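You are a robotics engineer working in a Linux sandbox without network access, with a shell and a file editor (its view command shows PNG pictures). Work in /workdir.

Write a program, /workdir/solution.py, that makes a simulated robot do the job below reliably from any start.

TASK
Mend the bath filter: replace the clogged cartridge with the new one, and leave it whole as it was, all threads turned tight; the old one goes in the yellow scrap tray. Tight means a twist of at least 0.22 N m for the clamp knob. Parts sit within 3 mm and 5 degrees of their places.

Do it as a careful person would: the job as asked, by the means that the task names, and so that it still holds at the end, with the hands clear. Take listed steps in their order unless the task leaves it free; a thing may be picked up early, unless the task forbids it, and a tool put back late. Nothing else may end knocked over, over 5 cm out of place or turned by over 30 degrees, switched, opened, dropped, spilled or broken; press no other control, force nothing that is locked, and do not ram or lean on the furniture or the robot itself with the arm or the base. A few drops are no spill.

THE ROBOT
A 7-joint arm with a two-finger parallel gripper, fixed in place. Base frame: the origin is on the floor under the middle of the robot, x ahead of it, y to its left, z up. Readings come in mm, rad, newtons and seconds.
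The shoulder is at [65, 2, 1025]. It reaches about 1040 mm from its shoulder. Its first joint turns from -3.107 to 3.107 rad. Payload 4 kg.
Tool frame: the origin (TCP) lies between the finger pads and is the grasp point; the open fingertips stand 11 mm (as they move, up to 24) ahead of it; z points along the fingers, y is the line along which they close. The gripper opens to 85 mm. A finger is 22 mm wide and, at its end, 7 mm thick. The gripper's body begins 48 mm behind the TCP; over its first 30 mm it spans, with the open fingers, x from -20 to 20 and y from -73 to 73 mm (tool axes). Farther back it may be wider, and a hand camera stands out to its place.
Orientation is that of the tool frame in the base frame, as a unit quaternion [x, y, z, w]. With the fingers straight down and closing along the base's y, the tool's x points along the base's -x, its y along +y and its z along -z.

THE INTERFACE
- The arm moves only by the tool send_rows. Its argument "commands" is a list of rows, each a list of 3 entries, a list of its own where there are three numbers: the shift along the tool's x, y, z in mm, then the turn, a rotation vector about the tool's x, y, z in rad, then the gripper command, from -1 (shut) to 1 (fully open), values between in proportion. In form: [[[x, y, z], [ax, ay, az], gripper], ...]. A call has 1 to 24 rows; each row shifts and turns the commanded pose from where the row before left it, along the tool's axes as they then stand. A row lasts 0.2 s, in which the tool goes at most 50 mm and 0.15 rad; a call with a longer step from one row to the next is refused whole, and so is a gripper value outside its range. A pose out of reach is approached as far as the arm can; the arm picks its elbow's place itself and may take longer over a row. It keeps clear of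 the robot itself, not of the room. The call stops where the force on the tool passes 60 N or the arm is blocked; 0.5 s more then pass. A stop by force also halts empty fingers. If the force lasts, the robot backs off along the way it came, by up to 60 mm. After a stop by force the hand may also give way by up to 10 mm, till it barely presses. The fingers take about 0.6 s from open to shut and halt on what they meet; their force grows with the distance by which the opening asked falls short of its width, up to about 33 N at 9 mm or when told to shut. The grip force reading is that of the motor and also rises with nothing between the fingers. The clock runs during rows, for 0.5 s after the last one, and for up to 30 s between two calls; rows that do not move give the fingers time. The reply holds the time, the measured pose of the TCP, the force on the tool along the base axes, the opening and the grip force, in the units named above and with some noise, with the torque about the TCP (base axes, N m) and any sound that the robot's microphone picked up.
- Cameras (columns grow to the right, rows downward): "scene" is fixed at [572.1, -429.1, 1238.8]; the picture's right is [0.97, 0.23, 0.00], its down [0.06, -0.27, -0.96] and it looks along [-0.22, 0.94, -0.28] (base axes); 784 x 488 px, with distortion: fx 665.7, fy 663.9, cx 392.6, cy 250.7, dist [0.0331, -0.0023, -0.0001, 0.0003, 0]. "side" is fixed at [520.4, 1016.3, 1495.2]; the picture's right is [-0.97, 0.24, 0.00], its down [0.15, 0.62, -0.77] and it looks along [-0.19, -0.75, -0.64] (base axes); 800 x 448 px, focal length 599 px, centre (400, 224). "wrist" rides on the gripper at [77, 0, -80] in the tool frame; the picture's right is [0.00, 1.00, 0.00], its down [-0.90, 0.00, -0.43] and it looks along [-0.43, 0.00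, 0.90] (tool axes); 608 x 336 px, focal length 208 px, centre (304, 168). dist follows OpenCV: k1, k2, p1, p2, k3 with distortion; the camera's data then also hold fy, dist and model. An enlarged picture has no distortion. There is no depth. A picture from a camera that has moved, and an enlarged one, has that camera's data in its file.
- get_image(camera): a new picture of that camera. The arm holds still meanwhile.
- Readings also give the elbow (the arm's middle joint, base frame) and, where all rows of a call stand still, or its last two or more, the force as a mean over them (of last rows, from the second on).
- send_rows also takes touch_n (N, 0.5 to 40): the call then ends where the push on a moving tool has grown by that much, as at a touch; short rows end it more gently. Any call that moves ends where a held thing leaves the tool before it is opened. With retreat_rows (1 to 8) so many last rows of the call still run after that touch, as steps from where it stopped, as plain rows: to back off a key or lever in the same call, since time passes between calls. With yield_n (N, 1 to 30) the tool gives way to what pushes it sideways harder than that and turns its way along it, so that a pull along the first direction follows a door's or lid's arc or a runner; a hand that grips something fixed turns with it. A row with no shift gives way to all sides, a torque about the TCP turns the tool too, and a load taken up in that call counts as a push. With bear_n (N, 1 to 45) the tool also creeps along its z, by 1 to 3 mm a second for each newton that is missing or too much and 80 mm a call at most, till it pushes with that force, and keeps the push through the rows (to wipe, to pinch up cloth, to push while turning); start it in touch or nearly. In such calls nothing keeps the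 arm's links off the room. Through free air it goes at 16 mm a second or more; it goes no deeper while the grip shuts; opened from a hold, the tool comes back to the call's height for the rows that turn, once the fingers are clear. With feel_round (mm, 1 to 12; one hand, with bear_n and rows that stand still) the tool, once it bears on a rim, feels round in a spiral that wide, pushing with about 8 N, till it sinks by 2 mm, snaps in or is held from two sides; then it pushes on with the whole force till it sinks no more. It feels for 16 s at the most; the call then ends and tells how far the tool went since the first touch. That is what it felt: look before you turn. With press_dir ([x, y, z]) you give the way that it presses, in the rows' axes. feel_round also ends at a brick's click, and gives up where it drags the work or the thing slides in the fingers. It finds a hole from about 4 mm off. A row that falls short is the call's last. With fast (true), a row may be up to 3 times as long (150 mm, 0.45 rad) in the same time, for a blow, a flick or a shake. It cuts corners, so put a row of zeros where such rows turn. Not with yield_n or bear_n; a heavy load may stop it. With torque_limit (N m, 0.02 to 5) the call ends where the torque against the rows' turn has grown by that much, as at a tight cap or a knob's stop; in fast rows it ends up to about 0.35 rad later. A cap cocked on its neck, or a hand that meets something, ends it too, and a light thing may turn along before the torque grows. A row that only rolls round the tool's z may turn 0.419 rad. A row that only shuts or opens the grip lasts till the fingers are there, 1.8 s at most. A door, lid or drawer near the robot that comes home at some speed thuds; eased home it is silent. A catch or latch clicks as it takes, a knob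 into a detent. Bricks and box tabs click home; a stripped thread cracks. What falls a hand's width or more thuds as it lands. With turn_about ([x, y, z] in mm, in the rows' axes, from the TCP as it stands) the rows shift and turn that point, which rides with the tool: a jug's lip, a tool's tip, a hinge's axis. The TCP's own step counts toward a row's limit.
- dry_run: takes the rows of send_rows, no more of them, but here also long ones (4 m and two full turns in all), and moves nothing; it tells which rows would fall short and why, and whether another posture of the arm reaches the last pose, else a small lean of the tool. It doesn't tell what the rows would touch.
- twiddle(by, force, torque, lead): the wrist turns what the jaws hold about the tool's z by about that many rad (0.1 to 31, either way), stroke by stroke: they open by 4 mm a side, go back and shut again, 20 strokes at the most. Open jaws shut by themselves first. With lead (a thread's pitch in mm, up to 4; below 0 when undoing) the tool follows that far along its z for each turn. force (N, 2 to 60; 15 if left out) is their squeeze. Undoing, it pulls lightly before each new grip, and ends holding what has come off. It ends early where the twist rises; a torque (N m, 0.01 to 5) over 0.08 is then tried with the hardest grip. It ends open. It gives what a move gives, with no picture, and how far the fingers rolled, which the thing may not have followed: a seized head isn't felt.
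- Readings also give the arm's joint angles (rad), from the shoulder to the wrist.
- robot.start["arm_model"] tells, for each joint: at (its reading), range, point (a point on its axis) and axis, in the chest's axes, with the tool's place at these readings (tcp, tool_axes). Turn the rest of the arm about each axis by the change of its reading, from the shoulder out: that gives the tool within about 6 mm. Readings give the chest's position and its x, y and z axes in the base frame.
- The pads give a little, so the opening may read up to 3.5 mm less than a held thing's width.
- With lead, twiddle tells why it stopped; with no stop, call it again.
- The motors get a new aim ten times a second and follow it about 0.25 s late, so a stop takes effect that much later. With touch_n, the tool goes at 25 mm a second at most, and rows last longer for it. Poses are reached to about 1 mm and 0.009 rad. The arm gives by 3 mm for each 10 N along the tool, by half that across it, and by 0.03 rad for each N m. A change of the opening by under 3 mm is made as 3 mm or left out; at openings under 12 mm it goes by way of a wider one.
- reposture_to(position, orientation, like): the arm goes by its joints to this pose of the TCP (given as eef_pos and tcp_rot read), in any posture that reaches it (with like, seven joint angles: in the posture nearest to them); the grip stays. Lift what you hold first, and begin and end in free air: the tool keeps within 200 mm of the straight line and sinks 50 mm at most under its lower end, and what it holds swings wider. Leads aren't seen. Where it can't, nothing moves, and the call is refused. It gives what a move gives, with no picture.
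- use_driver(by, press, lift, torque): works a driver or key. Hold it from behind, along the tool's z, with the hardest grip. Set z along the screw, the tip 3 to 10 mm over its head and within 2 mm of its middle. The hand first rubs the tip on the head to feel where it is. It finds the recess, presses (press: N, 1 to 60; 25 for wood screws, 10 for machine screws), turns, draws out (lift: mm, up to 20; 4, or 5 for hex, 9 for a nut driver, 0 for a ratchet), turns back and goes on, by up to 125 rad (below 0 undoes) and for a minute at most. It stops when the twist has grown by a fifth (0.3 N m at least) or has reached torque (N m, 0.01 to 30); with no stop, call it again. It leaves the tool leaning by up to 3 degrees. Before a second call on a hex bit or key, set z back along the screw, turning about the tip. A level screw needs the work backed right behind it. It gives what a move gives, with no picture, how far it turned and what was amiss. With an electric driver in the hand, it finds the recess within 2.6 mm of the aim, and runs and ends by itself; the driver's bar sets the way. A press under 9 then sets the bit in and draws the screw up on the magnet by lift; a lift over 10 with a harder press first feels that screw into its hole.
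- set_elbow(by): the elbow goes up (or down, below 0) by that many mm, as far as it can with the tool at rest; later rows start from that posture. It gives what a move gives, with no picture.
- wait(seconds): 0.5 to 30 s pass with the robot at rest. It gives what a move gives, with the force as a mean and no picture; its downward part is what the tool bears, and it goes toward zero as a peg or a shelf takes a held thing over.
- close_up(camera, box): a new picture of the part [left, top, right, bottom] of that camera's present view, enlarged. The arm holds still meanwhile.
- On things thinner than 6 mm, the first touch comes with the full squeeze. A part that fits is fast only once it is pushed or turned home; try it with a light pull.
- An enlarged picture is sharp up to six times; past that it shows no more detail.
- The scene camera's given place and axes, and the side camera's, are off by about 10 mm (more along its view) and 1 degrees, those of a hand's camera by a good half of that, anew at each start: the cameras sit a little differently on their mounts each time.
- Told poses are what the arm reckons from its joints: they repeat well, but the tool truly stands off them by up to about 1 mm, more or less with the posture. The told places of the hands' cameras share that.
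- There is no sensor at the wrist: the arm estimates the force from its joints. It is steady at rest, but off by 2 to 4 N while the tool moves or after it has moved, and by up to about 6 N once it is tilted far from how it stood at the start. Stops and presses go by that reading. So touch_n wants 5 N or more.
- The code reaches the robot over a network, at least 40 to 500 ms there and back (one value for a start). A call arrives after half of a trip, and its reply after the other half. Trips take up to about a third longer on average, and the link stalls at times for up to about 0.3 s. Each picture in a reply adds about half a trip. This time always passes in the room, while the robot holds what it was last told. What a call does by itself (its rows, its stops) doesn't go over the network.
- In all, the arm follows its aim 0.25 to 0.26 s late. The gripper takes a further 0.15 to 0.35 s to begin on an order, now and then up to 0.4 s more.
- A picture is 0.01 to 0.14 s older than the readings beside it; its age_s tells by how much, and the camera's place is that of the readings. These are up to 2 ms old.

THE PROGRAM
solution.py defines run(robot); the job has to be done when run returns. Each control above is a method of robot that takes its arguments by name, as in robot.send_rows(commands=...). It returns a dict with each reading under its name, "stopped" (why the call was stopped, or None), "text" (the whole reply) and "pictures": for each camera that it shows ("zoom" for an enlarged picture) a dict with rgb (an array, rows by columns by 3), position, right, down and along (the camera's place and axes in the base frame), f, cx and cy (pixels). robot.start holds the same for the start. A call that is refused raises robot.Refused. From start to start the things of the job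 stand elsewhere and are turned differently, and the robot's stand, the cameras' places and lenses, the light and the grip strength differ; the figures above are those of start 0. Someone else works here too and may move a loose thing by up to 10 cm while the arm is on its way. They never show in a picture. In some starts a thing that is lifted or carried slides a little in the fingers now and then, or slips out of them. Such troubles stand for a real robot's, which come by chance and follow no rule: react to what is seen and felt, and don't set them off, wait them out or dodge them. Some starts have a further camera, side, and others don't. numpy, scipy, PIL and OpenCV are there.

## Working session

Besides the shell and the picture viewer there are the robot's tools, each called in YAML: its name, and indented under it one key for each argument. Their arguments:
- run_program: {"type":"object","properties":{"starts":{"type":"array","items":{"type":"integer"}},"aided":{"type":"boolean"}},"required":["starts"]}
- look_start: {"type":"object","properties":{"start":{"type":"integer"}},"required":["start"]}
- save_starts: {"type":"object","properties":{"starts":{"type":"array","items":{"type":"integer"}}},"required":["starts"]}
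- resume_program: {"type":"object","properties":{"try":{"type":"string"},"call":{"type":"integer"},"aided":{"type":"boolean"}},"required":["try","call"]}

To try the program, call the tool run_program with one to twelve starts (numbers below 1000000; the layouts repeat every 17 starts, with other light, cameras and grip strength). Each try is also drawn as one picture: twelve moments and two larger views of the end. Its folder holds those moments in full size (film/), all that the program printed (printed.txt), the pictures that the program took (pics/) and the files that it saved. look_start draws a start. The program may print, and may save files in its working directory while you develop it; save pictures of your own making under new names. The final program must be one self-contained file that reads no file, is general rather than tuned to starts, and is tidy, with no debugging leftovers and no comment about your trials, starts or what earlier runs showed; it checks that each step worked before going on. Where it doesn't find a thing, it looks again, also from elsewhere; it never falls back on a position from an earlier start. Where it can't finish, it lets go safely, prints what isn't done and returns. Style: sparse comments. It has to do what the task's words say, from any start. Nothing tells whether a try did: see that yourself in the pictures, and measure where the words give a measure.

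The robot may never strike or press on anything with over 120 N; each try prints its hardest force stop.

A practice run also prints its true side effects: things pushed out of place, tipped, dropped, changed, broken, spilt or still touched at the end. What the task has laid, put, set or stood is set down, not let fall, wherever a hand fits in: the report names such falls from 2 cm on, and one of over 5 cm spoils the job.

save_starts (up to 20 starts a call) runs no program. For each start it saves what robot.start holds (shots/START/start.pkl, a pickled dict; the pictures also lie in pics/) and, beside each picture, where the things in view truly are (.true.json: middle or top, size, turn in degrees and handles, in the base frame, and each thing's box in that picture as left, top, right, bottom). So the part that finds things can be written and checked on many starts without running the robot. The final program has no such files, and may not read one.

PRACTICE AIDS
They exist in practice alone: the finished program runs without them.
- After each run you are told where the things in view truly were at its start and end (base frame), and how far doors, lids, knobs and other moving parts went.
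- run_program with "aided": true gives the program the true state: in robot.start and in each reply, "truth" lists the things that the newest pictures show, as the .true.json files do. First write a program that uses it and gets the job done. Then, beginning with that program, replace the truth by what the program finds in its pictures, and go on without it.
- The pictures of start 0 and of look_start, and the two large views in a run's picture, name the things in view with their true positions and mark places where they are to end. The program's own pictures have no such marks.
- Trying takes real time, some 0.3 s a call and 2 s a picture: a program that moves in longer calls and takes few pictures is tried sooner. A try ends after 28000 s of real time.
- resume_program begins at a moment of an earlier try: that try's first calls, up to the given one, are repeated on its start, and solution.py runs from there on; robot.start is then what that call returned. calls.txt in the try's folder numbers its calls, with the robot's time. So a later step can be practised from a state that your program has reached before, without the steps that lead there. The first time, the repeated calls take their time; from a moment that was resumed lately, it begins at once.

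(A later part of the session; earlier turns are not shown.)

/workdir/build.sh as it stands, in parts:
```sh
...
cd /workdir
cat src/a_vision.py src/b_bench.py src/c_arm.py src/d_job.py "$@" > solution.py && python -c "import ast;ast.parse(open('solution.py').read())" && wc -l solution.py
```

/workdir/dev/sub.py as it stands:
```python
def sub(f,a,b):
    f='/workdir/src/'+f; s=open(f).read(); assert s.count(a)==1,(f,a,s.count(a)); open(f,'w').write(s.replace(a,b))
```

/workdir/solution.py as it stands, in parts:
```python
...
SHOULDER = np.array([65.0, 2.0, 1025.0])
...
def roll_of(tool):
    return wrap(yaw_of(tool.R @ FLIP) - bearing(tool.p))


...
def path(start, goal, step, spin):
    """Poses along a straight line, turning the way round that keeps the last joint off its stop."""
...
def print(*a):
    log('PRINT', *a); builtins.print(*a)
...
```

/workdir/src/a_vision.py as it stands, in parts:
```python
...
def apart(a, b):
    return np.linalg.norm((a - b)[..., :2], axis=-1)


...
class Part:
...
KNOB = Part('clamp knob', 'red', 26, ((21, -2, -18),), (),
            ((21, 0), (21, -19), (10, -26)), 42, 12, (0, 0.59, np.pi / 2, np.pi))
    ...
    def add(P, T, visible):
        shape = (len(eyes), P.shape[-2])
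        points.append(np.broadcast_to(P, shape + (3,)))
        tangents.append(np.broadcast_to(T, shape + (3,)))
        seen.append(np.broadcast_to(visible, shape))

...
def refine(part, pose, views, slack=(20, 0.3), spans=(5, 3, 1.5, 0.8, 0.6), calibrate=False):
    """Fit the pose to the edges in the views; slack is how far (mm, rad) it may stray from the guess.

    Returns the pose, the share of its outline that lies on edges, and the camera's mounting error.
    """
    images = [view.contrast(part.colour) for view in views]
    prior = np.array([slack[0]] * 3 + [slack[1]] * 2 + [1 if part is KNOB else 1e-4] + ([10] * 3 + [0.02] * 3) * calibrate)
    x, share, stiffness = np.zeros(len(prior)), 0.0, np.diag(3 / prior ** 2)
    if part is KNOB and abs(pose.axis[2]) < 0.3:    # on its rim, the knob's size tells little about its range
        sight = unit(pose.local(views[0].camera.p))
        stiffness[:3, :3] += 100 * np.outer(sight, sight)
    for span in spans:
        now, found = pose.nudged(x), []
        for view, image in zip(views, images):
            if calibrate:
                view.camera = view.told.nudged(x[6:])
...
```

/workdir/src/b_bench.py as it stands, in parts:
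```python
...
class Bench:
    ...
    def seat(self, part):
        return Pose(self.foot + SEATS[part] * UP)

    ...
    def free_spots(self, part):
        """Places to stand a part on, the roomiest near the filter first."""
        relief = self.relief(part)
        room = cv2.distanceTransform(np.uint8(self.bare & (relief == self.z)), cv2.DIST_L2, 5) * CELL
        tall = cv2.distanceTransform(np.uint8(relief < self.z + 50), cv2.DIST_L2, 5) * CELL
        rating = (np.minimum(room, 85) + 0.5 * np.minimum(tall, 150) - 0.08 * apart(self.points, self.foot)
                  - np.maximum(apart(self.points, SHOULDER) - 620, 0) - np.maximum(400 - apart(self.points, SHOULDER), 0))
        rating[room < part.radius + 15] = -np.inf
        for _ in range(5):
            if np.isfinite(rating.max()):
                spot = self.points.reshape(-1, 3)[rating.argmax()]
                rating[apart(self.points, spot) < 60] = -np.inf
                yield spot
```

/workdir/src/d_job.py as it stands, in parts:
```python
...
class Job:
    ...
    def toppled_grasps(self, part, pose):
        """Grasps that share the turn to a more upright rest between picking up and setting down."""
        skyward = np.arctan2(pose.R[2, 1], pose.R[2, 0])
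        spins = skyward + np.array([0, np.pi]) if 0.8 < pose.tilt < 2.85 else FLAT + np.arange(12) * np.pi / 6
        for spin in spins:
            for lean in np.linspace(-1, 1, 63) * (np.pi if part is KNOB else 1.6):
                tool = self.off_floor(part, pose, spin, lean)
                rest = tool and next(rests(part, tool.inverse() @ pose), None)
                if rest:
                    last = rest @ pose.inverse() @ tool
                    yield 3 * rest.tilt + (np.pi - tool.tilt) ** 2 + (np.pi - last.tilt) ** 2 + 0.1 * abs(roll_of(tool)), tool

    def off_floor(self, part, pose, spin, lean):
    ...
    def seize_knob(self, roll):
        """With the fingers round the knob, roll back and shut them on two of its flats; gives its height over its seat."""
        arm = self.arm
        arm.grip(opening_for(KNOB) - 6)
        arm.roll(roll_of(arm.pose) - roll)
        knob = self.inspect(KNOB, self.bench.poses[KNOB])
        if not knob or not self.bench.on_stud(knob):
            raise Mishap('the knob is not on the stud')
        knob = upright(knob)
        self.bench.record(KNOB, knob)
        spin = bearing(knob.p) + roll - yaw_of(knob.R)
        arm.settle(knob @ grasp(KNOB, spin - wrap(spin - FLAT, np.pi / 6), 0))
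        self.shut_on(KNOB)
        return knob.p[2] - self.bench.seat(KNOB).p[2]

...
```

View /workdir/runs/033_start422/film.png

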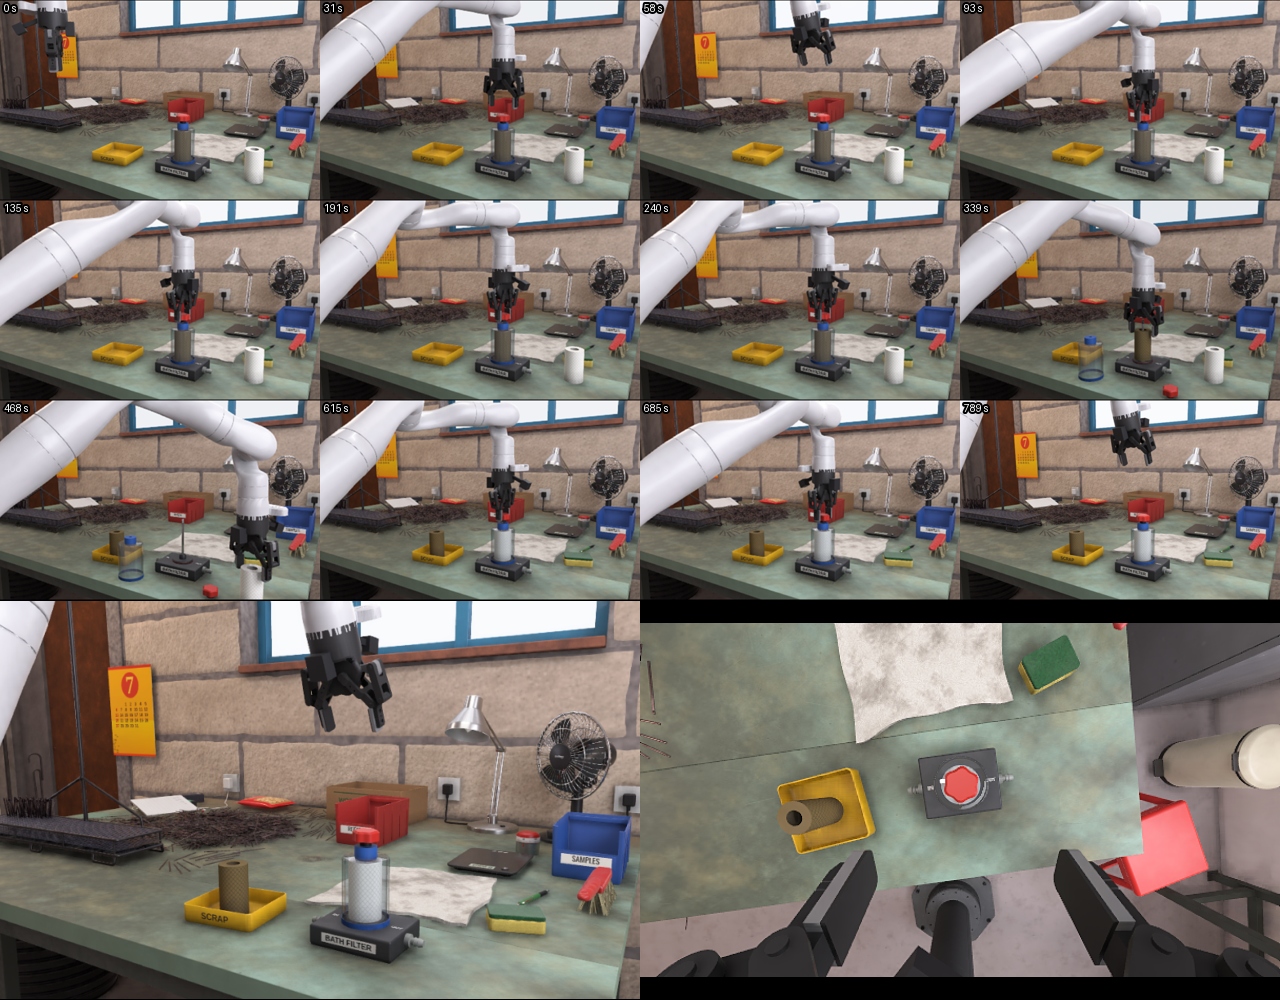

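```bash
cd /workdir; cat runs/033_start422/printed.txt | tail -30; tail -60 runs/033_start422/log.txt | cut -c1-220
```

```text
SHIFT 4 [-50.7, 62.4, 0.0]
Mishap: the filter bowl is not where it was.
Mishap: stopped in row 5: the held thing left the tool; the commanded pose is now the measured one.
The filter is mended.
   #497 send 1  t 734.6 [565.2, 382.1, 956.6] F [-0.6, -0.4, -1.4] -0.3 o 57.6 0.1 j [0.3, 1.0, -1.0, 0.8, 0.8, 1.6, 1.3] 
   #498 send 1  t 736.4 [565.1, 382.0, 956.1] F [-0.7, -0.7, -2.0] -0.29 o 40.3 36.8 j [0.3, 1.0, -1.0, 0.8, 0.8, 1.6, 1.3] 
 -> seize_knob None 0.61 
   #499 send 24 {'torque_limit': 0.45} t 744.4 [564.5, 382.2, 955.7] F [-0.1, -1.4, 0.1] -0.18 o 40.3 36.1 j [0.4, 1.0, -0.8, 0.8, 0.6, 1.5, -0.1] 
BASE ([565.0, 381.0, 850.0], -45.0)
   #500 send 24 {'torque_limit': 0.45} t 750.5 [564.5, 382.4, 955.4] F [0.5, 2.1, -1.8] 0.0 o 40.3 36.8 j [0.5, 0.9, -0.6, 0.8, 0.4, 1.5, -1.1] stopped in row 20: the torque grew by the amount asked; the commanded 
turn_tight
seize_knob 1.00
   #501 send 1  t 751.8 [564.4, 382.4, 955.6] F [-0.2, 0.3, -3.0] 0.02 o 57.6 0.0 j [0.5, 0.9, -0.6, 0.8, 0.4, 1.5, -1.1] 
   #502 send 5  t 754.5 [564.3, 382.1, 955.8] F [-0.6, -0.6, -2.7] -0.04 o 57.6 0.1 j [0.4, 1.0, -0.9, 0.8, 0.7, 1.6, 0.7] 
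   #503 pic125 {'camera': 'wrist', 'box': [193, 162, 426, 291]}
 -> inspect clamp knob P[564.7, 381.8, 953.0]/0.8 ERR [-0.2, 0.7, -1.0] tilt 0 yaw -30.0 m1.00c1.00 m1.00c1.00 m1.00c1.00
   #504 send 2  t 756.2 [565.4, 381.8, 954.6] F [-0.9, 0.5, -3.3] -0.14 o 57.6 0.1 j [0.4, 1.0, -0.9, 0.8, 0.7, 1.6, 0.9] 
   #505 send 1  t 757.1 [564.2, 382.0, 954.6] F [0.1, -0.8, -1.8] -0.14 o 57.6 0.1 j [0.4, 1.0, -0.9, 0.8, 0.7, 1.6, 0.9] 
   #506 send 1  t 759.2 [564.6, 382.1, 954.8] F [4.3, 1.6, -0.2] -0.03 o 40.3 36.6 j [0.4, 1.0, -0.9, 0.8, 0.7, 1.6, 0.9] 
 -> seize_knob None 0.05 
   #507 send 3  t 760.5 [564.5, 382.0, 954.7] F [4.3, -2.8, -2.3] -0.03 o 40.3 36.1 j [0.4, 1.0, -0.9, 0.8, 0.7, 1.6, 0.8] 
   #508 pic126 {'camera': 'wrist', 'box': [193, 162, 427, 291]}
 -> inspect clamp knob P[564.5, 381.9, 953.0]/0.4 ERR [-0.6, 0.8, -1.0] tilt 0 yaw -34.0 m1.00c1.00 m1.00c1.00 m0.96c0.97
   #509 send 3  t 762.3 [564.5, 382.0, 954.5] F [4.2, -1.6, 0.8] 0.02 o 40.3 36.7 j [0.4, 1.0, -0.9, 0.8, 0.7, 1.6, 0.7] 
   #510 pic127 {'camera': 'wrist', 'box': [193, 162, 427, 291]}
 -> inspect clamp knob P[564.4, 381.7, 953.0]/0.4 ERR [-0.6, 0.7, -1.0] tilt 0 yaw -39.0 m1.00c1.00 m0.96c0.97 m0.96c0.98
   #511 send 3  t 764.1 [564.5, 382.0, 954.4] F [3.6, -0.7, -1.6] 0.15 o 40.8 36.5 j [0.4, 1.0, -0.9, 0.8, 0.7, 1.6, 0.6] 
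   #512 pic128 {'camera': 'wrist', 'box': [193, 162, 427, 291]}
 -> inspect clamp knob P[564.4, 381.9, 953.1]/0.5 ERR [-0.7, 0.8, -0.9] tilt 0 yaw -44.0 m0.96c0.97 m0.96c0.98 m0.93c0.99
   #513 send 3  t 765.8 [564.5, 382.0, 954.2] F [3.4, -1.4, -2.4] 0.14 o 40.8 36.7 j [0.4, 1.0, -0.9, 0.8, 0.7, 1.6, 0.5] 
   #514 pic129 {'camera': 'wrist', 'box': [193, 162, 427, 291]}
 -> inspect clamp knob P[564.4, 381.8, 953.0]/0.3 ERR [-0.6, 0.7, -1.0] tilt 0 yaw -48.0 m0.96c0.98 m0.93c0.99 m0.99c1.00
   #515 send 3  t 767.6 [564.7, 381.9, 953.9] F [0.9, -1.0, -1.5] 0.31 o 40.8 37.2 j [0.4, 1.0, -0.9, 0.8, 0.7, 1.6, 0.5] 
   #516 pic130 {'camera': 'wrist', 'box': [193, 162, 427, 291]}
 -> inspect clamp knob P[564.3, 381.8, 953.3]/0.4 ERR [-0.7, 0.8, -0.7] tilt 0 yaw -52.0 m0.93c0.99 m0.99c1.00 m0.96c1.00
   #517 send 3  t 769.5 [564.8, 382.0, 953.8] F [1.4, -2.1, -2.1] 0.36 o 40.8 36.9 j [0.4, 1.0, -0.8, 0.8, 0.7, 1.6, 0.4] 
   #518 pic131 {'camera': 'wrist', 'box': [193, 162, 427, 291]}
 -> inspect clamp knob P[564.4, 381.7, 953.0]/0.5 ERR [-0.6, 0.6, -1.0] tilt 0 yaw -57.0 m0.99c1.00 m0.96c1.00 m0.97c1.00
   #519 send 3  t 771.2 [564.7, 381.9, 953.9] F [2.5, -2.2, -1.4] 0.43 o 41.6 36.4 j [0.4, 1.0, -0.8, 0.8, 0.7, 1.6, 0.3] 
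   #520 pic132 {'camera': 'wrist', 'box': [193, 162, 427, 291]}
 -> inspect clamp knob P[564.5, 381.8, 953.2]/0.2 ERR [-0.4, 0.8, -0.8] tilt 0 yaw -57.0 m0.96c1.00 m0.97c1.00 m0.89c1.00
 -> turn_tight None True 
   #521 send 1  t 773.0 [564.5, 382.4, 954.7] F [1.3, -1.3, -4.2] -0.23 o 63.2 0.0 j [0.4, 1.0, -0.8, 0.8, 0.7, 1.6, 0.3] 
   #522 send 3  t 774.4 [564.3, 382.0, 993.9] F [0.3, -0.1, -2.2] -0.09 o 63.2 0.1 j [0.4, 1.0, -0.8, 0.7, 0.6, 1.7, 0.3] 
   #523 pic133 {'camera': 'wrist', 'box': [220, 138, 397, 235]}
 -> inspect clamp knob P[564.4, 381.3, 953.1]/0.6 ERR [-0.6, 0.1, -0.9] tilt 0 yaw -57.0 m0.97c1.00 m0.89c1.00 m1.00c1.00
scrap clogged cartridge
is_scrapped clogged cartridge
locate_tray [360.86, 558.04, 758.92]
   #524 send 8  t 777.1 [342.8, 522.6, 1129.6] F [0.9, 0.6, -3.1] -0.36 o 63.2 0.0 j [0.6, 0.6, -0.9, 1.1, 0.6, 1.3, -0.3] 
   #525 send 1  t 778.1 [342.0, 523.0, 1128.8] F [0.4, 0.9, -1.5] -0.32 o 63.2 0.0 j [0.6, 0.6, -0.9, 1.1, 0.6, 1.3, -0.3] 
   #526 repo 0 {'position': [342.07450063983237, 522.7266165655577, 1128.9234098246404]} t 781.5 [342.2, 522.7, 1129.0] F [0.5, 0.1, -1.2] -0.22 o 63.2 0.1 j [1.1, 0.4, 0.0, 1.1, -0.0, 1.2, 0.0] 
   #527 send 1  t 782.4 [342.0, 522.9, 1129.0] F [1.5, 1.4, -3.8] -0.17 o 63.2 0.2 j [1.1, 0.4, 0.0, 1.1, -0.0, 1.2, 0.0] 
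   #528 send 1  t 783.8 [342.1, 522.9, 1129.0] F [1.5, 1.4, -3.8] -0.18 o 85.1 0.1 j [1.1, 0.4, 0.0, 1.1, -0.0, 1.2, 0.0] 
   #529 pic134 {'camera': 'wrist'}
   #530 pic135 {'camera': 'wrist', 'box': [234, 114, 365, 186]}
 -> inspect clogged cartridge P[356.8, 562.9, 864.2]/0.7 ERR [-1.2, -2.7, 0.2] tilt 0 yaw -13.0 m0.89c1.00 m1.00c1.00 m1.00c1.00
 -> is_scrapped clogged cartridge True 
stand_back
   #531 send 7  t 787.0 [532.6, 356.4, 1127.8] F [1.0, -0.6, -1.0] -0.17 o 85.1 0.0 j [0.7, 0.4, 0.1, 1.1, -0.1, 1.2, 0.1] 
   #532 send 1  t 788.0 [532.1, 358.4, 1129.7] F [-0.8, 1.0, -2.7] -0.26 o 85.1 0.0 j [0.7, 0.4, 0.1, 1.1, -0.1, 1.2, 0.1] 
   #533 repo 0 {'position': [532.721007575928, 357.50500253687557, 1128.9234098246404]} t 789.3 [533.1, 357.4, 1128.7] F [0.6, 0.3, -0.6] -0.22 o 85.1 0.1 j [0.7, 0.4, 0.1, 1.1, -0.0, 1.2, 0.0] 
PRINT The filter is mended.
END {'new cartridge': {'name': 'new cartridge', 'centre': [564.0, 381.0, 854.0], 'size': [56.0, 56.0, 100.0], 'yaw': -123.0, 'tilt': 180, 'foot_top_z': [804.0, 904.0]}, 'filter bowl': {'name': 'filter bowl', 'centre': [5
```

```bash
cd /workdir; tail -1 runs/033_start422/log.txt; echo; grep -n "turn_tight" runs/033_start419/log.txt; awk '/^turn_tight/{f=1} f' runs/033_start419/log.txt | cut -c1-200 | head -60
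```

```text
END {'new cartridge': {'name': 'new cartridge', 'centre': [564.0, 381.0, 854.0], 'size': [56.0, 56.0, 100.0], 'yaw': -123.0, 'tilt': 180, 'foot_top_z': [804.0, 904.0]}, 'filter bowl': {'name': 'filter bowl', 'centre': [566.0, 381.0, 862.0], 'size': [80.0, 80.0, 132.0], 'yaw': -44.0, 'tilt': 0, 'foot_top_z': [796.0, 928.0]}, 'clamp knob': {'name': 'clamp knob', 'centre': [565.0, 381.0, 941.0], 'size': [42.0, 42.0, 26.0], 'yaw': -57.0, 'tilt': 0, 'foot_top_z': [928.0, 954.0]}, 'clogged cartridge': {'name': 'clogged cartridge', 'centre': [358.0, 565.0, 814.0], 'size': [56.0, 56.0, 100.0], 'yaw': -13.0, 'tilt': 0, 'foot_top_z': [764.0, 864.0]}, 'yellow scrap tray': {'name': 'yellow scrap tray', 'centre': [362.0, 562.0, 777.0], 'size': [150.0, 140.0, 35.0], 'yaw': -39.0, 'tilt': 0, 'foot_top_z': [760.0, 795.0]}, 'filter base': {'name': 'filter base', 'centre': [565.0, 381.0, 850.0], 'size': [210.0, 120.0, 180.0], 'yaw': -45.0, 'tilt': 0, 'foot_top_z': [760.0, 940.0]}, 'sponge': {'name': 'sponge', 'centre': [848.0, 382.0, 776.0], 'corners': [[902.0, 390.0, 763.0], [820.0, 428.0, 763.0], [795.0, 374.0, 777.0], [876.0, 336.0, 789.0]], 'top_z': 792.0}, 'stained cotton rag': {'name': 'stained cotton rag', 'centre': [748.0, 626.0, 763.0], 'corners': [[971.0, 647.0, 765.0], [712.0, 847.0, 763.0], [503.0, 597.0, 767.0], [761.0, 398.0, 764.0]], 'top_z': 767.0, 'own_corners': [[503.0, 597.0, 767.0], [761.0, 398.0, 764.0], [971.0, 647.0, 765.0], [712.0, 847.0, 763.0]], 'lies_open': 1.0}, 'pen': {'name': 'pen', 'centre': [976.0, 510.0, 765.0], 'size': [142.0, 12.0, 10.0], 'yaw': 30.0, 'tilt': 0, 'foot_top_z': [760.0, 770.0]}, 'steel strip': {'name': 'steel strip', 'centre': [241.0, 942.0, 761.0], 'size': [104.0, 4.0, 2.0], 'yaw': 102.0, 'tilt': 0, 'foot_top_z': [760.0, 762.0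]}, 'hand brush': {'name': 'hand brush', 'centre': [1040.0, 418.0, 799.0], 'size': [284.0, 36.0, 78.0], 'yaw': 43.0, 'tilt': 0, 'foot_top_z': [760.0, 838.0], 'handles': [[978.0, 360.0, 823.0]]}} calls 533 pics 135 cpu 18.243941214 real 473.82259798049927

723:turn_tight
758: -> turn_tight None True 
turn_tight
seize_knob 1.00
   #459 send 1  t 726.7 [601.2, 346.0, 953.1] F [1.0, -1.8, 0.8] -0.13 o 57.6 0.0 j [0.4, 0.9, -0.5, 0.7, 0.4, 1.5, -1.2] 
   #460 send 6  t 729.5 [601.0, 346.0, 953.0] F [1.2, -2.3, 0.9] -0.12 o 57.6 0.0 j [0.3, 1.0, -0.8, 0.7, 0.7, 1.6, 0.7] 
   #461 pic111 {'camera': 'wrist', 'box': [199, 162, 411, 280]}
 -> inspect clamp knob P[600.0, 346.4, 951.0]/0.4 ERR [0.1, -0.7, -3.0] tilt 0 yaw -43.0 m1.00c1.00 m1.00c1.00 m1.00c1.00
   #462 send 1  t 730.9 [599.2, 346.3, 952.9] F [1.0, -2.7, 0.1] -0.07 o 57.6 0.1 j [0.3, 1.0, -0.8, 0.7, 0.7, 1.6, 0.7] 
   #463 send 1  t 731.9 [600.3, 346.7, 952.5] F [1.5, -2.1, 1.0] -0.05 o 57.6 0.0 j [0.3, 1.0, -0.8, 0.7, 0.7, 1.6, 0.7] 
   #464 send 1  t 733.8 [600.7, 346.2, 952.5] F [1.6, -3.4, 2.7] -0.15 o 40.4 42.8 j [0.3, 1.0, -0.8, 0.7, 0.7, 1.6, 0.8] 
 -> seize_knob None -0.14 
BASE ([600.0, 346.0, 850.0], -46.0)
   #465 send 3  t 735.2 [600.6, 345.9, 952.0] F [0.9, -2.6, 0.7] 0.24 o 40.4 42.7 j [0.3, 1.0, -0.8, 0.7, 0.7, 1.6, 0.7] 
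   #466 pic112 {'camera': 'wrist', 'box': [199, 163, 412, 280]}
 -> inspect clamp knob P[600.0, 346.0, 951.0]/0.3 ERR [-0.1, -0.1, -3.0] tilt 0 yaw -47.0 m1.00c1.00 m1.00c1.00 m0.91c1.00
BASE ([600.0, 347.0, 850.0], -47.0)
   #467 send 3  t 737.3 [600.6, 346.6, 952.0] F [0.8, 2.2, -0.6] 0.17 o 40.4 42.3 j [0.3, 1.0, -0.8, 0.7, 0.6, 1.6, 0.6] 
   #468 pic113 {'camera': 'wrist', 'box': [199, 163, 412, 280]}
 -> inspect clamp knob P[599.9, 346.6, 951.1]/0.4 ERR [-0.2, -0.5, -2.9] tilt 0 yaw -52.0 m1.00c1.00 m0.91c1.00 m0.91c1.00
BASE ([600.0, 347.0, 850.0], -48.0)
   #469 send 3  t 739.1 [600.4, 346.2, 951.9] F [-2.1, -1.1, 2.0] 0.53 o 40.8 43.2 j [0.3, 1.0, -0.8, 0.7, 0.6, 1.6, 0.5] 
   #470 pic114 {'camera': 'wrist', 'box': [199, 163, 412, 280]}
 -> inspect clamp knob P[599.6, 346.6, 951.1]/0.3 ERR [-0.4, -0.4, -2.9] tilt 0 yaw -57.0 m0.91c1.00 m0.91c1.00 m0.87c1.00
BASE ([600.0, 348.0, 850.0], -50.0)
   #471 send 3  t 741.1 [600.4, 347.2, 951.7] F [-2.4, -1.4, 0.4] 0.49 o 40.8 42.5 j [0.3, 1.0, -0.8, 0.7, 0.6, 1.6, 0.4] 
   #472 pic115 {'camera': 'wrist', 'box': [199, 163, 412, 280]}
 -> inspect clamp knob P[599.6, 347.6, 951.0]/0.4 ERR [-0.4, -0.5, -3.0] tilt 0 yaw -62.0 m0.91c1.00 m0.87c1.00 m0.88c1.00
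BASE ([600.0, 348.0, 850.0], -51.0)
   #473 send 3  t 743.0 [600.7, 347.5, 951.7] F [0.3, 1.0, 0.3] 0.41 o 40.8 42.7 j [0.3, 1.0, -0.8, 0.7, 0.6, 1.6, 0.3] 
BASE ([601.0, 348.0, 850.0], -51.0)
   #474 pic116 {'camera': 'wrist', 'box': [199, 163, 412, 280]}
 -> inspect clamp knob P[600.2, 348.2, 951.0]/0.3 ERR [-0.8, 0.1, -3.0] tilt 0 yaw -66.0 m0.87c1.00 m0.88c1.00 m0.95c1.00
BASE ([601.0, 347.0, 850.0], -53.0)
   #475 send 3  t 744.8 [600.6, 346.5, 951.9] F [0.5, -1.0, 0.5] 0.53 o 40.8 41.9 j [0.3, 1.0, -0.8, 0.7, 0.6, 1.6, 0.3] 
   #476 pic117 {'camera': 'wrist', 'box': [199, 163, 412, 280]}
 -> inspect clamp knob P[600.2, 347.2, 951.1]/0.3 ERR [-0.8, 0.1, -2.9] tilt 0 yaw -70.0 m0.88c1.00 m0.95c1.00 m0.95c1.00
 -> turn_tight None True 
   #477 send 1  t 746.6 [600.7, 346.7, 953.0] F [-0.5, -0.3, 0.6] -0.13 o 63.6 0.2 j [0.3, 1.0, -0.8, 0.7, 0.6, 1.6, 0.2] 
   #478 send 3  t 748.0 [600.7, 346.0, 992.9] F [0.3, -2.2, 0.7] -0.19 o 63.6 0.1 j [0.4, 1.0, -0.8, 0.6, 0.6, 1.7, 0.3] 
   #479 pic118 {'camera': 'wrist', 'box': [223, 139, 385, 229]}
 -> inspect clamp knob P[600.2, 346.4, 951.0]/0.6 ERR [-0.8, -0.7, -3.0] tilt 0 yaw -70.0 m0.95c1.00 m0.95c1.00 m1.00c1.00
scrap clogged cartridge
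is_scrapped clogged cartridge
locate_tray [380.73, 486.14, 757.17]
   #480 send 8  t 750.8 [359.3, 454.7, 1126.7] F [1.6, 1.1, -0.9] -0.03 o 63.6 0.0 j [0.4, 0.4, -0.9, 1.3, 0.5, 1.3, -0.3] 
   #481 send 1  t 751.8 [359.2, 452.4, 1126.7] F [2.3, 0.7, -1.6] 0.0 o 63.6 0.2 j [0.4, 0.4, -0.9, 1.3, 0.4, 1.2, -0.3] 
   #482 repo 0 {'position': [358.8766318261457, 452.638375425118, 1127.1738032711032]} t 754.9 [359.1, 452.6, 1127.8] F [1.1, -0.2, -1.7] -0.05 o 63.6 0.1 j [0.9, 0.3, -0.1, 1.3, 0.0, 1.2, -0.0] 
   #483 send 1  t 755.8 [358.8, 452.3, 1126.8] F [0.3, 0.1, -2.1] -0.01 o 63.6 0.0 j [0.9, 0.3, -0.1, 1.3, 0.0, 1.2, -0.0] 
   #484 send 1  t 757.2 [359.0, 452.2, 1126.9] F [0.2, 0.2, -2.1] -0.01 o 85.2 0.1 j [0.9, 0.3, -0.1, 1.3, 0.0, 1.2, -0.0] 
   #485 pic119 {'camera': 'wrist'}
   #486 pic120 {'camera': 'wrist', 'box': [239, 115, 366, 185]}
 -> inspect clogged cartridge P[380.5, 484.5, 862.7]/0.4 ERR [0.6, -1.8, -1.3] tilt 0 yaw -21.0 m0.95c1.00 m1.00c1.00 m1.00c1.00
 -> is_scrapped clogged cartridge True 
stand_back
   #487 send 7  t 761.3 [565.0, 325.4, 1128.1] F [2.0, -1.9, -0.5] 0.04 o 85.2 0.1 j [0.6, 0.4, 0.0, 1.1, -0.0, 1.2, 0.0] 
   #488 send 1  t 763.0 [567.6, 323.6, 1126.5] F [1.6, -0.4, 0.5] -0.07 o 85.2 0.1 j [0.6, 0.4, 0.0, 1.1, -0.0, 1.2, 0.0] 
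   #489 repo 0 {'position': [566.5261415785045, 324.68629518550017, 1127.1738032711032]} t 764.0 [567.0, 324.5, 1127.7] F [2.8, -0.4, 0.0] -0.08 o 85.2 0.1 j [0.6, 0.4, 0.1, 1.1, -0.0, 1.2, 0.0] 
   #490 send 1  t 765.0 [565.5, 325.0, 1126.4] F [2.8, 0.0, 0.5] -0.06 o 85.2 0.1 j [0.6, 0.4, 0.1, 1.1, -0.0, 1.2, 0.0] 
PRINT The filter is mended.
END {'new cartridge': {'name': 'new cartridge', 'centre': [600.0, 347.0, 854.0], 'size': [56.0, 56.0, 100.0], 'yaw': -127.0, 'tilt': 0, 'foot_top_z': [804.0, 904.0]}, 'filter bowl': {'name': 'filter b
```

```bash
cd /workdir; cp -r src /tmp/src_033; cat > /tmp/t.py <<'EOF'
import sys; sys.path.insert(0,'dev')
from sub import sub
sub('a_vision.py', """    prior = np.array([slack[0]] * 3 + [slack[1]] * 2 + [1 if part is KNOB else 1e-4] + ([10] * 3 + [0.02] * 3) * calibrate)
""", """    spin, mount = 1 if part is KNOB else 1e-4, [10] * 3 + [0.02] * 3 if calibrate else []
    prior = np.array([slack[0]] * 3 + [slack[1]] * 2 + [spin] + mount)
""")
sub('b_bench.py', """        rating = (np.minimum(room, 85) + 0.5 * np.minimum(tall, 150) - 0.08 * apart(self.points, self.foot)
                  - np.maximum(apart(self.points, SHOULDER) - 620, 0) - np.maximum(400 - apart(self.points, SHOULDER), 0))
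""", """        out = apart(self.points, SHOULDER)
        rating = (np.minimum(room, 85) + 0.5 * np.minimum(tall, 150) - 0.08 * apart(self.points, self.foot)
                  - abs(out - np.clip(out, 400, 620)))
""")
sub('d_job.py', """                    yield 3 * rest.tilt + (np.pi - tool.tilt) ** 2 + (np.pi - last.tilt) ** 2 + 0.1 * abs(roll_of(tool)), tool
""", """                    leaning = (np.pi - tool.tilt) ** 2 + (np.pi - last.tilt) ** 2
                    yield 3 * rest.tilt + leaning + 0.1 * abs(roll_of(tool)), tool
""")
sub('d_job.py', '''        """With the fingers round the knob, roll back and shut them on two of its flats; gives its height over its seat."""
''', '''        """Roll back round the knob and grip two of its flats; gives its height over its seat."""
''')
EOF
python /tmp/t.py; ./build.sh; awk 'length>120{print FILENAME": "FNR": "length}' solution.py; diff -r /tmp/src_033 src
python - <<'EOF'
import ast,re
s=open('/workdir/solution.py').read()
t=ast.parse(s)
names=set()
for n in ast.walk(t):
    if isinstance(n,(ast.FunctionDef,ast.ClassDef)): names.add(n.name)
for n in t.body:
    if isinstance(n,ast.Assign):
        for x in ast.walk(n.targets[0]):
            if isinstance(x,ast.Name): names.add(x.id)
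    if isinstance(n,(ast.Import,ast.ImportFrom)):
        for a in n.names: names.add(a.asname or a.name)
print([n for n in names if len(re.findall(r'\b'+n+r'\b',s))<2])
print(re.findall(r'truth|open\(|pickle|imwrite|log\.txt',s))
EOF
```

```text
1327 solution.py
diff -r /tmp/src_033/a_vision.py src/a_vision.py
301c301,302
<     prior = np.array([slack[0]] * 3 + [slack[1]] * 2 + [1 if part is KNOB else 1e-4] + ([10] * 3 + [0.02] * 3) * calibrate)
---
>     spin, mount = 1 if part is KNOB else 1e-4, [10] * 3 + [0.02] * 3 if calibrate else []
>     prior = np.array([slack[0]] * 3 + [slack[1]] * 2 + [spin] + mount)
diff -r /tmp/src_033/b_bench.py src/b_bench.py
146a147
>         out = apart(self.points, SHOULDER)
148c149
<                   - np.maximum(apart(self.points, SHOULDER) - 620, 0) - np.maximum(400 - apart(self.points, SHOULDER), 0))
---
>                   - abs(out - np.clip(out, 400, 620)))
diff -r /tmp/src_033/d_job.py src/d_job.py
230c230,231
<                     yield 3 * rest.tilt + (np.pi - tool.tilt) ** 2 + (np.pi - last.tilt) ** 2 + 0.1 * abs(roll_of(tool)), tool
---
>                     leaning = (np.pi - tool.tilt) ** 2 + (np.pi - last.tilt) ** 2
>                     yield 3 * rest.tilt + leaning + 0.1 * abs(roll_of(tool)), tool
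452c453
<         """With the fingers round the knob, roll back and shut them on two of its flats; gives its height over its seat."""
---
>         """Roll back round the knob and grip two of its flats; gives its height over its seat."""
['run', '__matmul__']
[]
```

run_program:
  starts: [501,502,503,504,505,506,507,508,509,510,511,512]

```text
start 501: the program ran to its end; ended at 639 s after 503 calls; force stops 0; side effects: none; picture: runs/034_start501/film.png
truly, at the start (base frame, mm): new cartridge middle [743.0, 295.0, 810.0], turned 153.0 degrees; filter bowl middle [495.0, 453.0, 862.0], turned -45.0 degrees; clamp knob middle [495.0, 453.0, 941.0], turned -45.0 degrees; clogged cartridge middle [495.0, 453.0, 854.0], turned -45.0 degrees; yellow scrap tray top [292.0, 596.0, 764.0], turned -24.0 degrees
truly, at the end (base frame, mm): new cartridge middle [494.0, 452.0, 854.0], turned 174.0 degrees; filter bowl middle [495.0, 452.0, 862.0], turned -50.0 degrees; clamp knob middle [494.0, 452.0, 941.0], turned -79.0 degrees; clogged cartridge middle [287.0, 601.0, 814.0], turned -26.0 degrees; yellow scrap tray top [292.0, 596.0, 764.0], turned -24.0 degrees; filter base middle [494.0, 452.0, 850.0], turned -45.0 degrees; yellow scrap tray middle [292.0, 596.0, 777.0], turned -24.0 degrees
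Mishap: the new cartridge slipped out.
Mishap: stopped in row 2: the held thing left the tool; the commanded pose is now the measured one.
The filter is mended.

start 502: the program ran to its end; ended at 601 s after 446 calls; force stops 0; side effects: none; picture: runs/034_start502/film.png
truly, at the start (base frame, mm): new cartridge middle [685.0, 103.0, 810.0], turned -43.0 degrees; filter bowl middle [495.0, 241.0, 862.0], turned -45.0 degrees; clamp knob middle [495.0, 241.0, 941.0], turned -45.0 degrees; clogged cartridge middle [495.0, 241.0, 854.0], turned -45.0 degrees; yellow scrap tray top [282.0, 344.0, 764.0], turned -83.0 degrees; filter base middle [495.0, 241.0, 850.0], turned -45.0 degrees
truly, at the end (base frame, mm): new cartridge middle [494.0, 240.0, 854.0], turned -23.0 degrees; filter bowl middle [495.0, 240.0, 862.0], turned -43.0 degrees; clamp knob middle [495.0, 240.0, 941.0], turned -71.0 degrees; clogged cartridge middle [278.0, 340.0, 814.0], turned -17.0 degrees; yellow scrap tray top [282.0, 345.0, 764.0], turned -83.0 degrees; filter base middle [495.0, 240.0, 850.0], turned -45.0 degrees; yellow scrap tray middle [282.0, 345.0, 777.0], turned -83.0 degrees
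The filter is mended.

start 503: the program ran to its end; ended at 616 s after 462 calls; force stops 0; side effects: none; picture: runs/034_start503/film.png
truly, at the start (base frame, mm): new cartridge middle [627.0, 190.0, 810.0], turned 149.0 degrees; filter bowl middle [530.0, 417.0, 862.0], turned -45.0 degrees; clamp knob middle [530.0, 417.0, 941.0], turned -45.0 degrees; clogged cartridge middle [530.0, 417.0, 854.0], turned -45.0 degrees; yellow scrap tray top [295.0, 528.0, 764.0], turned -61.0 degrees
truly, at the end (base frame, mm): new cartridge middle [529.0, 416.0, 854.0], turned 173.0 degrees; filter bowl middle [530.0, 417.0, 862.0], turned -40.0 degrees; clamp knob middle [530.0, 417.0, 941.0], turned -49.0 degrees; clogged cartridge middle [294.0, 525.0, 814.0], turned -20.0 degrees; yellow scrap tray top [295.0, 529.0, 764.0], turned -61.0 degrees; filter base middle [530.0, 417.0, 850.0], turned -45.0 degrees; yellow scrap tray middle [295.0, 529.0, 777.0], turned -61.0 degrees
Mishap: the filter bowl is not where it was.
The filter is mended.

start 504: the program ran to its end; ended at 927 s after 728 calls; force stops 0; side effects: bf bowl on the floor; picture: runs/034_start504/film.png
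truly, at the start (base frame, mm): new cartridge middle [791.0, 181.0, 810.0], turned -142.0 degrees; filter bowl middle [601.0, 346.0, 862.0], turned -45.0 degrees; clamp knob middle [601.0, 346.0, 941.0], turned -45.0 degrees; clogged cartridge middle [601.0, 346.0, 854.0], turned -45.0 degrees; yellow scrap tray top [383.0, 490.0, 764.0], turned -67.0 degrees
truly, at the end (base frame, mm): new cartridge middle [601.0, 347.0, 854.0], turned -124.0 degrees; filter bowl middle [848.0, -585.0, 40.0], turned -44.0 degrees; clamp knob middle [617.0, 163.0, 773.0], turned -149.0 degrees; clogged cartridge middle [381.0, 490.0, 814.0], turned -20.0 degrees; yellow scrap tray top [383.0, 490.0, 764.0], turned -67.0 degrees; filter base middle [602.0, 347.0, 850.0], turned -45.0 degrees; yellow scrap tray middle [383.0, 490.0, 777.0], turned -67.0 degrees
Mishap: stopped in row 5: the held thing left the tool; the commanded pose is now the measured one.
Mishap: the filter bowl slipped out.
Mishap: stopped in row 4: the held thing left the tool; the commanded pose is now the measured one.
Mishap: the filter bowl is nowhere to be seen.
Mishap: the filter bowl is nowhere to be seen.
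Mishap: the filter bowl is nowhere to be seen.
Mishap: the filter bowl is nowhere to be seen.
Mishap: the filter bowl is nowhere to be seen.
Mishap: the filter bowl is nowhere to be seen.
Mishap: the filter bowl is nowhere to be seen.
Mishap: the filter bowl is nowhere to be seen.
Not done: fitting the bowl, screwing the knob on tight, checking the scrap tray

start 505: the program ran to its end; ended at 807 s after 465 calls; force stops 0; side effects: none; picture: runs/034_start505/film.png
truly, at the start (base frame, mm): new cartridge middle [708.0, 157.0, 810.0], turned 102.0 degrees; filter bowl middle [530.0, 276.0, 862.0], turned -45.0 degrees; clamp knob middle [530.0, 276.0, 941.0], turned -45.0 degrees; clogged cartridge middle [530.0, 276.0, 854.0], turned -45.0 degrees; yellow scrap tray top [321.0, 417.0, 764.0], turned -63.0 degrees
truly, at the end (base frame, mm): new cartridge middle [530.0, 275.0, 854.0], turned 122.0 degrees; filter bowl middle [531.0, 276.0, 862.0], turned -43.0 degrees; clamp knob middle [530.0, 276.0, 941.0], turned -61.0 degrees; clogged cartridge middle [318.0, 416.0, 814.0], turned -17.0 degrees; yellow scrap tray top [321.0, 417.0, 764.0], turned -63.0 degrees; filter base middle [530.0, 276.0, 850.0], turned -45.0 degrees; yellow scrap tray middle [321.0, 417.0, 777.0], turned -63.0 degrees
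Mishap: the new cartridge is not where it was.
The filter is mended.

start 506: the program ran to its end; ended at 813 s after 452 calls; force stops 0; side effects: none; picture: runs/034_start506/film.png
truly, at the start (base frame, mm): new cartridge middle [785.0, 202.0, 810.0], turned 177.0 degrees; filter bowl middle [636.0, 311.0, 862.0], turned -45.0 degrees; clamp knob middle [636.0, 311.0, 941.0], turned -45.0 degrees; clogged cartridge middle [636.0, 311.0, 854.0], turned -45.0 degrees; yellow scrap tray top [418.0, 492.0, 764.0], turned -40.0 degrees
truly, at the end (base frame, mm): new cartridge middle [636.0, 310.0, 854.0], turned -170.0 degrees; filter bowl middle [637.0, 311.0, 862.0], turned -44.0 degrees; clamp knob middle [636.0, 311.0, 941.0], turned -59.0 degrees; clogged cartridge middle [412.0, 492.0, 814.0], turned -19.0 degrees; yellow scrap tray top [418.0, 493.0, 764.0], turned -40.0 degrees; filter base middle [636.0, 311.0, 850.0], turned -45.0 degrees
The filter is mended.

start 507: the program ran to its end; ended at 739 s after 450 calls; force stops 0; side effects: none; picture: runs/034_start507/film.png
truly, at the start (base frame, mm): new cartridge middle [758.0, 262.0, 810.0], turned -86.0 degrees; filter bowl middle [566.0, 382.0, 862.0], turned -45.0 degrees; clamp knob middle [566.0, 382.0, 941.0], turned -45.0 degrees; clogged cartridge middle [566.0, 382.0, 854.0], turned -45.0 degrees; yellow scrap tray top [362.0, 562.0, 764.0], turned -39.0 degrees
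truly, at the end (base frame, mm): new cartridge middle [566.0, 383.0, 854.0], turned -69.0 degrees; filter bowl middle [566.0, 384.0, 862.0], turned -45.0 degrees; clamp knob middle [566.0, 383.0, 941.0], turned -58.0 degrees; clogged cartridge middle [361.0, 565.0, 814.0], turned -20.0 degrees; yellow scrap tray top [362.0, 562.0, 764.0], turned -39.0 degrees; filter base middle [566.0, 383.0, 850.0], turned -45.0 degrees; yellow scrap tray middle [362.0, 562.0, 777.0], turned -39.0 degrees
The filter is mended.

start 508: the program ran to its end; ended at 743 s after 465 calls; force stops 0; side effects: none; picture: runs/034_start508/film.png
truly, at the start (base frame, mm): new cartridge middle [668.0, 141.0, 810.0], turned -95.0 degrees; filter bowl middle [530.0, 276.0, 862.0], turned -45.0 degrees; clamp knob middle [530.0, 276.0, 941.0], turned -45.0 degrees; clogged cartridge middle [530.0, 276.0, 854.0], turned -45.0 degrees; yellow scrap tray top [308.0, 416.0, 764.0], turned -56.0 degrees
truly, at the end (base frame, mm): new cartridge middle [528.0, 275.0, 854.0], turned -78.0 degrees; filter bowl middle [529.0, 274.0, 862.0], turned -45.0 degrees; clamp knob middle [529.0, 275.0, 941.0], turned 113.0 degrees; clogged cartridge middle [302.0, 415.0, 814.0], turned -15.0 degrees; yellow scrap tray top [309.0, 417.0, 764.0], turned -56.0 degrees; filter base middle [529.0, 275.0, 850.0], turned -46.0 degrees; yellow scrap tray middle [309.0, 417.0, 777.0], turned -56.0 degrees
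The filter is mended.

start 509: the program ran to its end; ended at 692 s after 453 calls; force stops 0; side effects: none; picture: runs/034_start509/film.png
truly, at the start (base frame, mm): new cartridge middle [561.0, 142.0, 810.0], turned -37.0 degrees; filter bowl middle [424.0, 311.0, 862.0], turned -45.0 degrees; clamp knob middle [424.0, 311.0, 941.0], turned -45.0 degrees; clogged cartridge middle [424.0, 311.0, 854.0], turned -45.0 degrees; yellow scrap tray top [261.0, 437.0, 764.0], turned -52.0 degrees
truly, at the end (base frame, mm): new cartridge middle [425.0, 311.0, 854.0], turned -12.0 degrees; filter bowl middle [424.0, 311.0, 862.0], turned -44.0 degrees; clamp knob middle [425.0, 311.0, 941.0], turned -52.0 degrees; clogged cartridge middle [256.0, 438.0, 814.0], turned -18.0 degrees; yellow scrap tray top [261.0, 437.0, 764.0], turned -52.0 degrees; filter base middle [425.0, 311.0, 850.0], turned -44.0 degrees; yellow scrap tray middle [261.0, 437.0, 777.0], turned -52.0 degrees
The filter is mended.

start 510: the program ran to its end; ended at 669 s after 490 calls; force stops 0; side effects: none; picture: runs/034_start510/film.png
truly, at the start (base frame, mm): new cartridge middle [600.0, 332.0, 810.0], turned 74.0 degrees; filter bowl middle [495.0, 453.0, 862.0], turned -45.0 degrees; clamp knob middle [495.0, 453.0, 941.0], turned -45.0 degrees; clogged cartridge middle [495.0, 453.0, 854.0], turned -45.0 degrees; yellow scrap tray top [258.0, 563.0, 764.0], turned -41.0 degrees; yellow scrap tray middle [258.0, 563.0, 777.0], turned -41.0 degrees; filter base middle [495.0, 453.0, 850.0], turned -45.0 degrees
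truly, at the end (base frame, mm): new cartridge middle [494.0, 453.0, 854.0], turned 88.0 degrees; filter bowl middle [494.0, 454.0, 862.0], turned -46.0 degrees; clamp knob middle [495.0, 453.0, 941.0], turned 106.0 degrees; clogged cartridge middle [258.0, 560.0, 814.0], turned -27.0 degrees; yellow scrap tray top [258.0, 563.0, 764.0], turned -41.0 degrees; filter base middle [495.0, 453.0, 850.0], turned -45.0 degrees; yellow scrap tray middle [258.0, 563.0, 777.0], turned -41.0 degrees
Mishap: stopped in row 2: the held thing left the tool; the commanded pose is now the measured one.
The filter is mended.

start 511: the program ran to its end; ended at 668 s after 459 calls; force stops 0; side effects: none; picture: runs/034_start511/film.png
truly, at the start (base frame, mm): new cartridge middle [605.0, 37.0, 810.0], turned 145.0 degrees; filter bowl middle [460.0, 276.0, 862.0], turned -45.0 degrees; clamp knob middle [460.0, 276.0, 941.0], turned -45.0 degrees; clogged cartridge middle [460.0, 276.0, 854.0], turned -45.0 degrees; yellow scrap tray top [255.0, 395.0, 764.0], turned -14.0 degrees
truly, at the end (base frame, mm): new cartridge middle [459.0, 275.0, 854.0], turned 175.0 degrees; filter bowl middle [461.0, 274.0, 862.0], turned -44.0 degrees; clamp knob middle [460.0, 275.0, 941.0], turned -54.0 degrees; clogged cartridge middle [251.0, 392.0, 814.0], turned -11.0 degrees; yellow scrap tray top [255.0, 395.0, 764.0], turned -14.0 degrees; filter base middle [460.0, 275.0, 850.0], turned -44.0 degrees; yellow scrap tray middle [255.0, 395.0, 777.0], turned -14.0 degrees
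The filter is mended.

start 512: the program ran to its end; ended at 737 s after 449 calls; force stops 0; side effects: none; picture: runs/034_start512/film.png
truly, at the start (base frame, mm): new cartridge middle [720.0, 191.0, 810.0], turned 15.0 degrees; filter bowl middle [601.0, 347.0, 862.0], turned -45.0 degrees; clamp knob middle [601.0, 347.0, 941.0], turned -45.0 degrees; clogged cartridge middle [601.0, 347.0, 854.0], turned -45.0 degrees; yellow scrap tray top [434.0, 501.0, 764.0], turned -49.0 degrees
truly, at the end (base frame, mm): new cartridge middle [601.0, 347.0, 854.0], turned 32.0 degrees; filter bowl middle [601.0, 347.0, 862.0], turned -45.0 degrees; clamp knob middle [601.0, 347.0, 941.0], turned -59.0 degrees; clogged cartridge middle [433.0, 498.0, 814.0], turned -24.0 degrees; yellow scrap tray top [434.0, 501.0, 764.0], turned -49.0 degrees; filter base middle [601.0, 347.0, 850.0], turned -45.0 degrees; yellow scrap tray middle [434.0, 501.0, 777.0], turned -49.0 degrees
The filter is mended.
```

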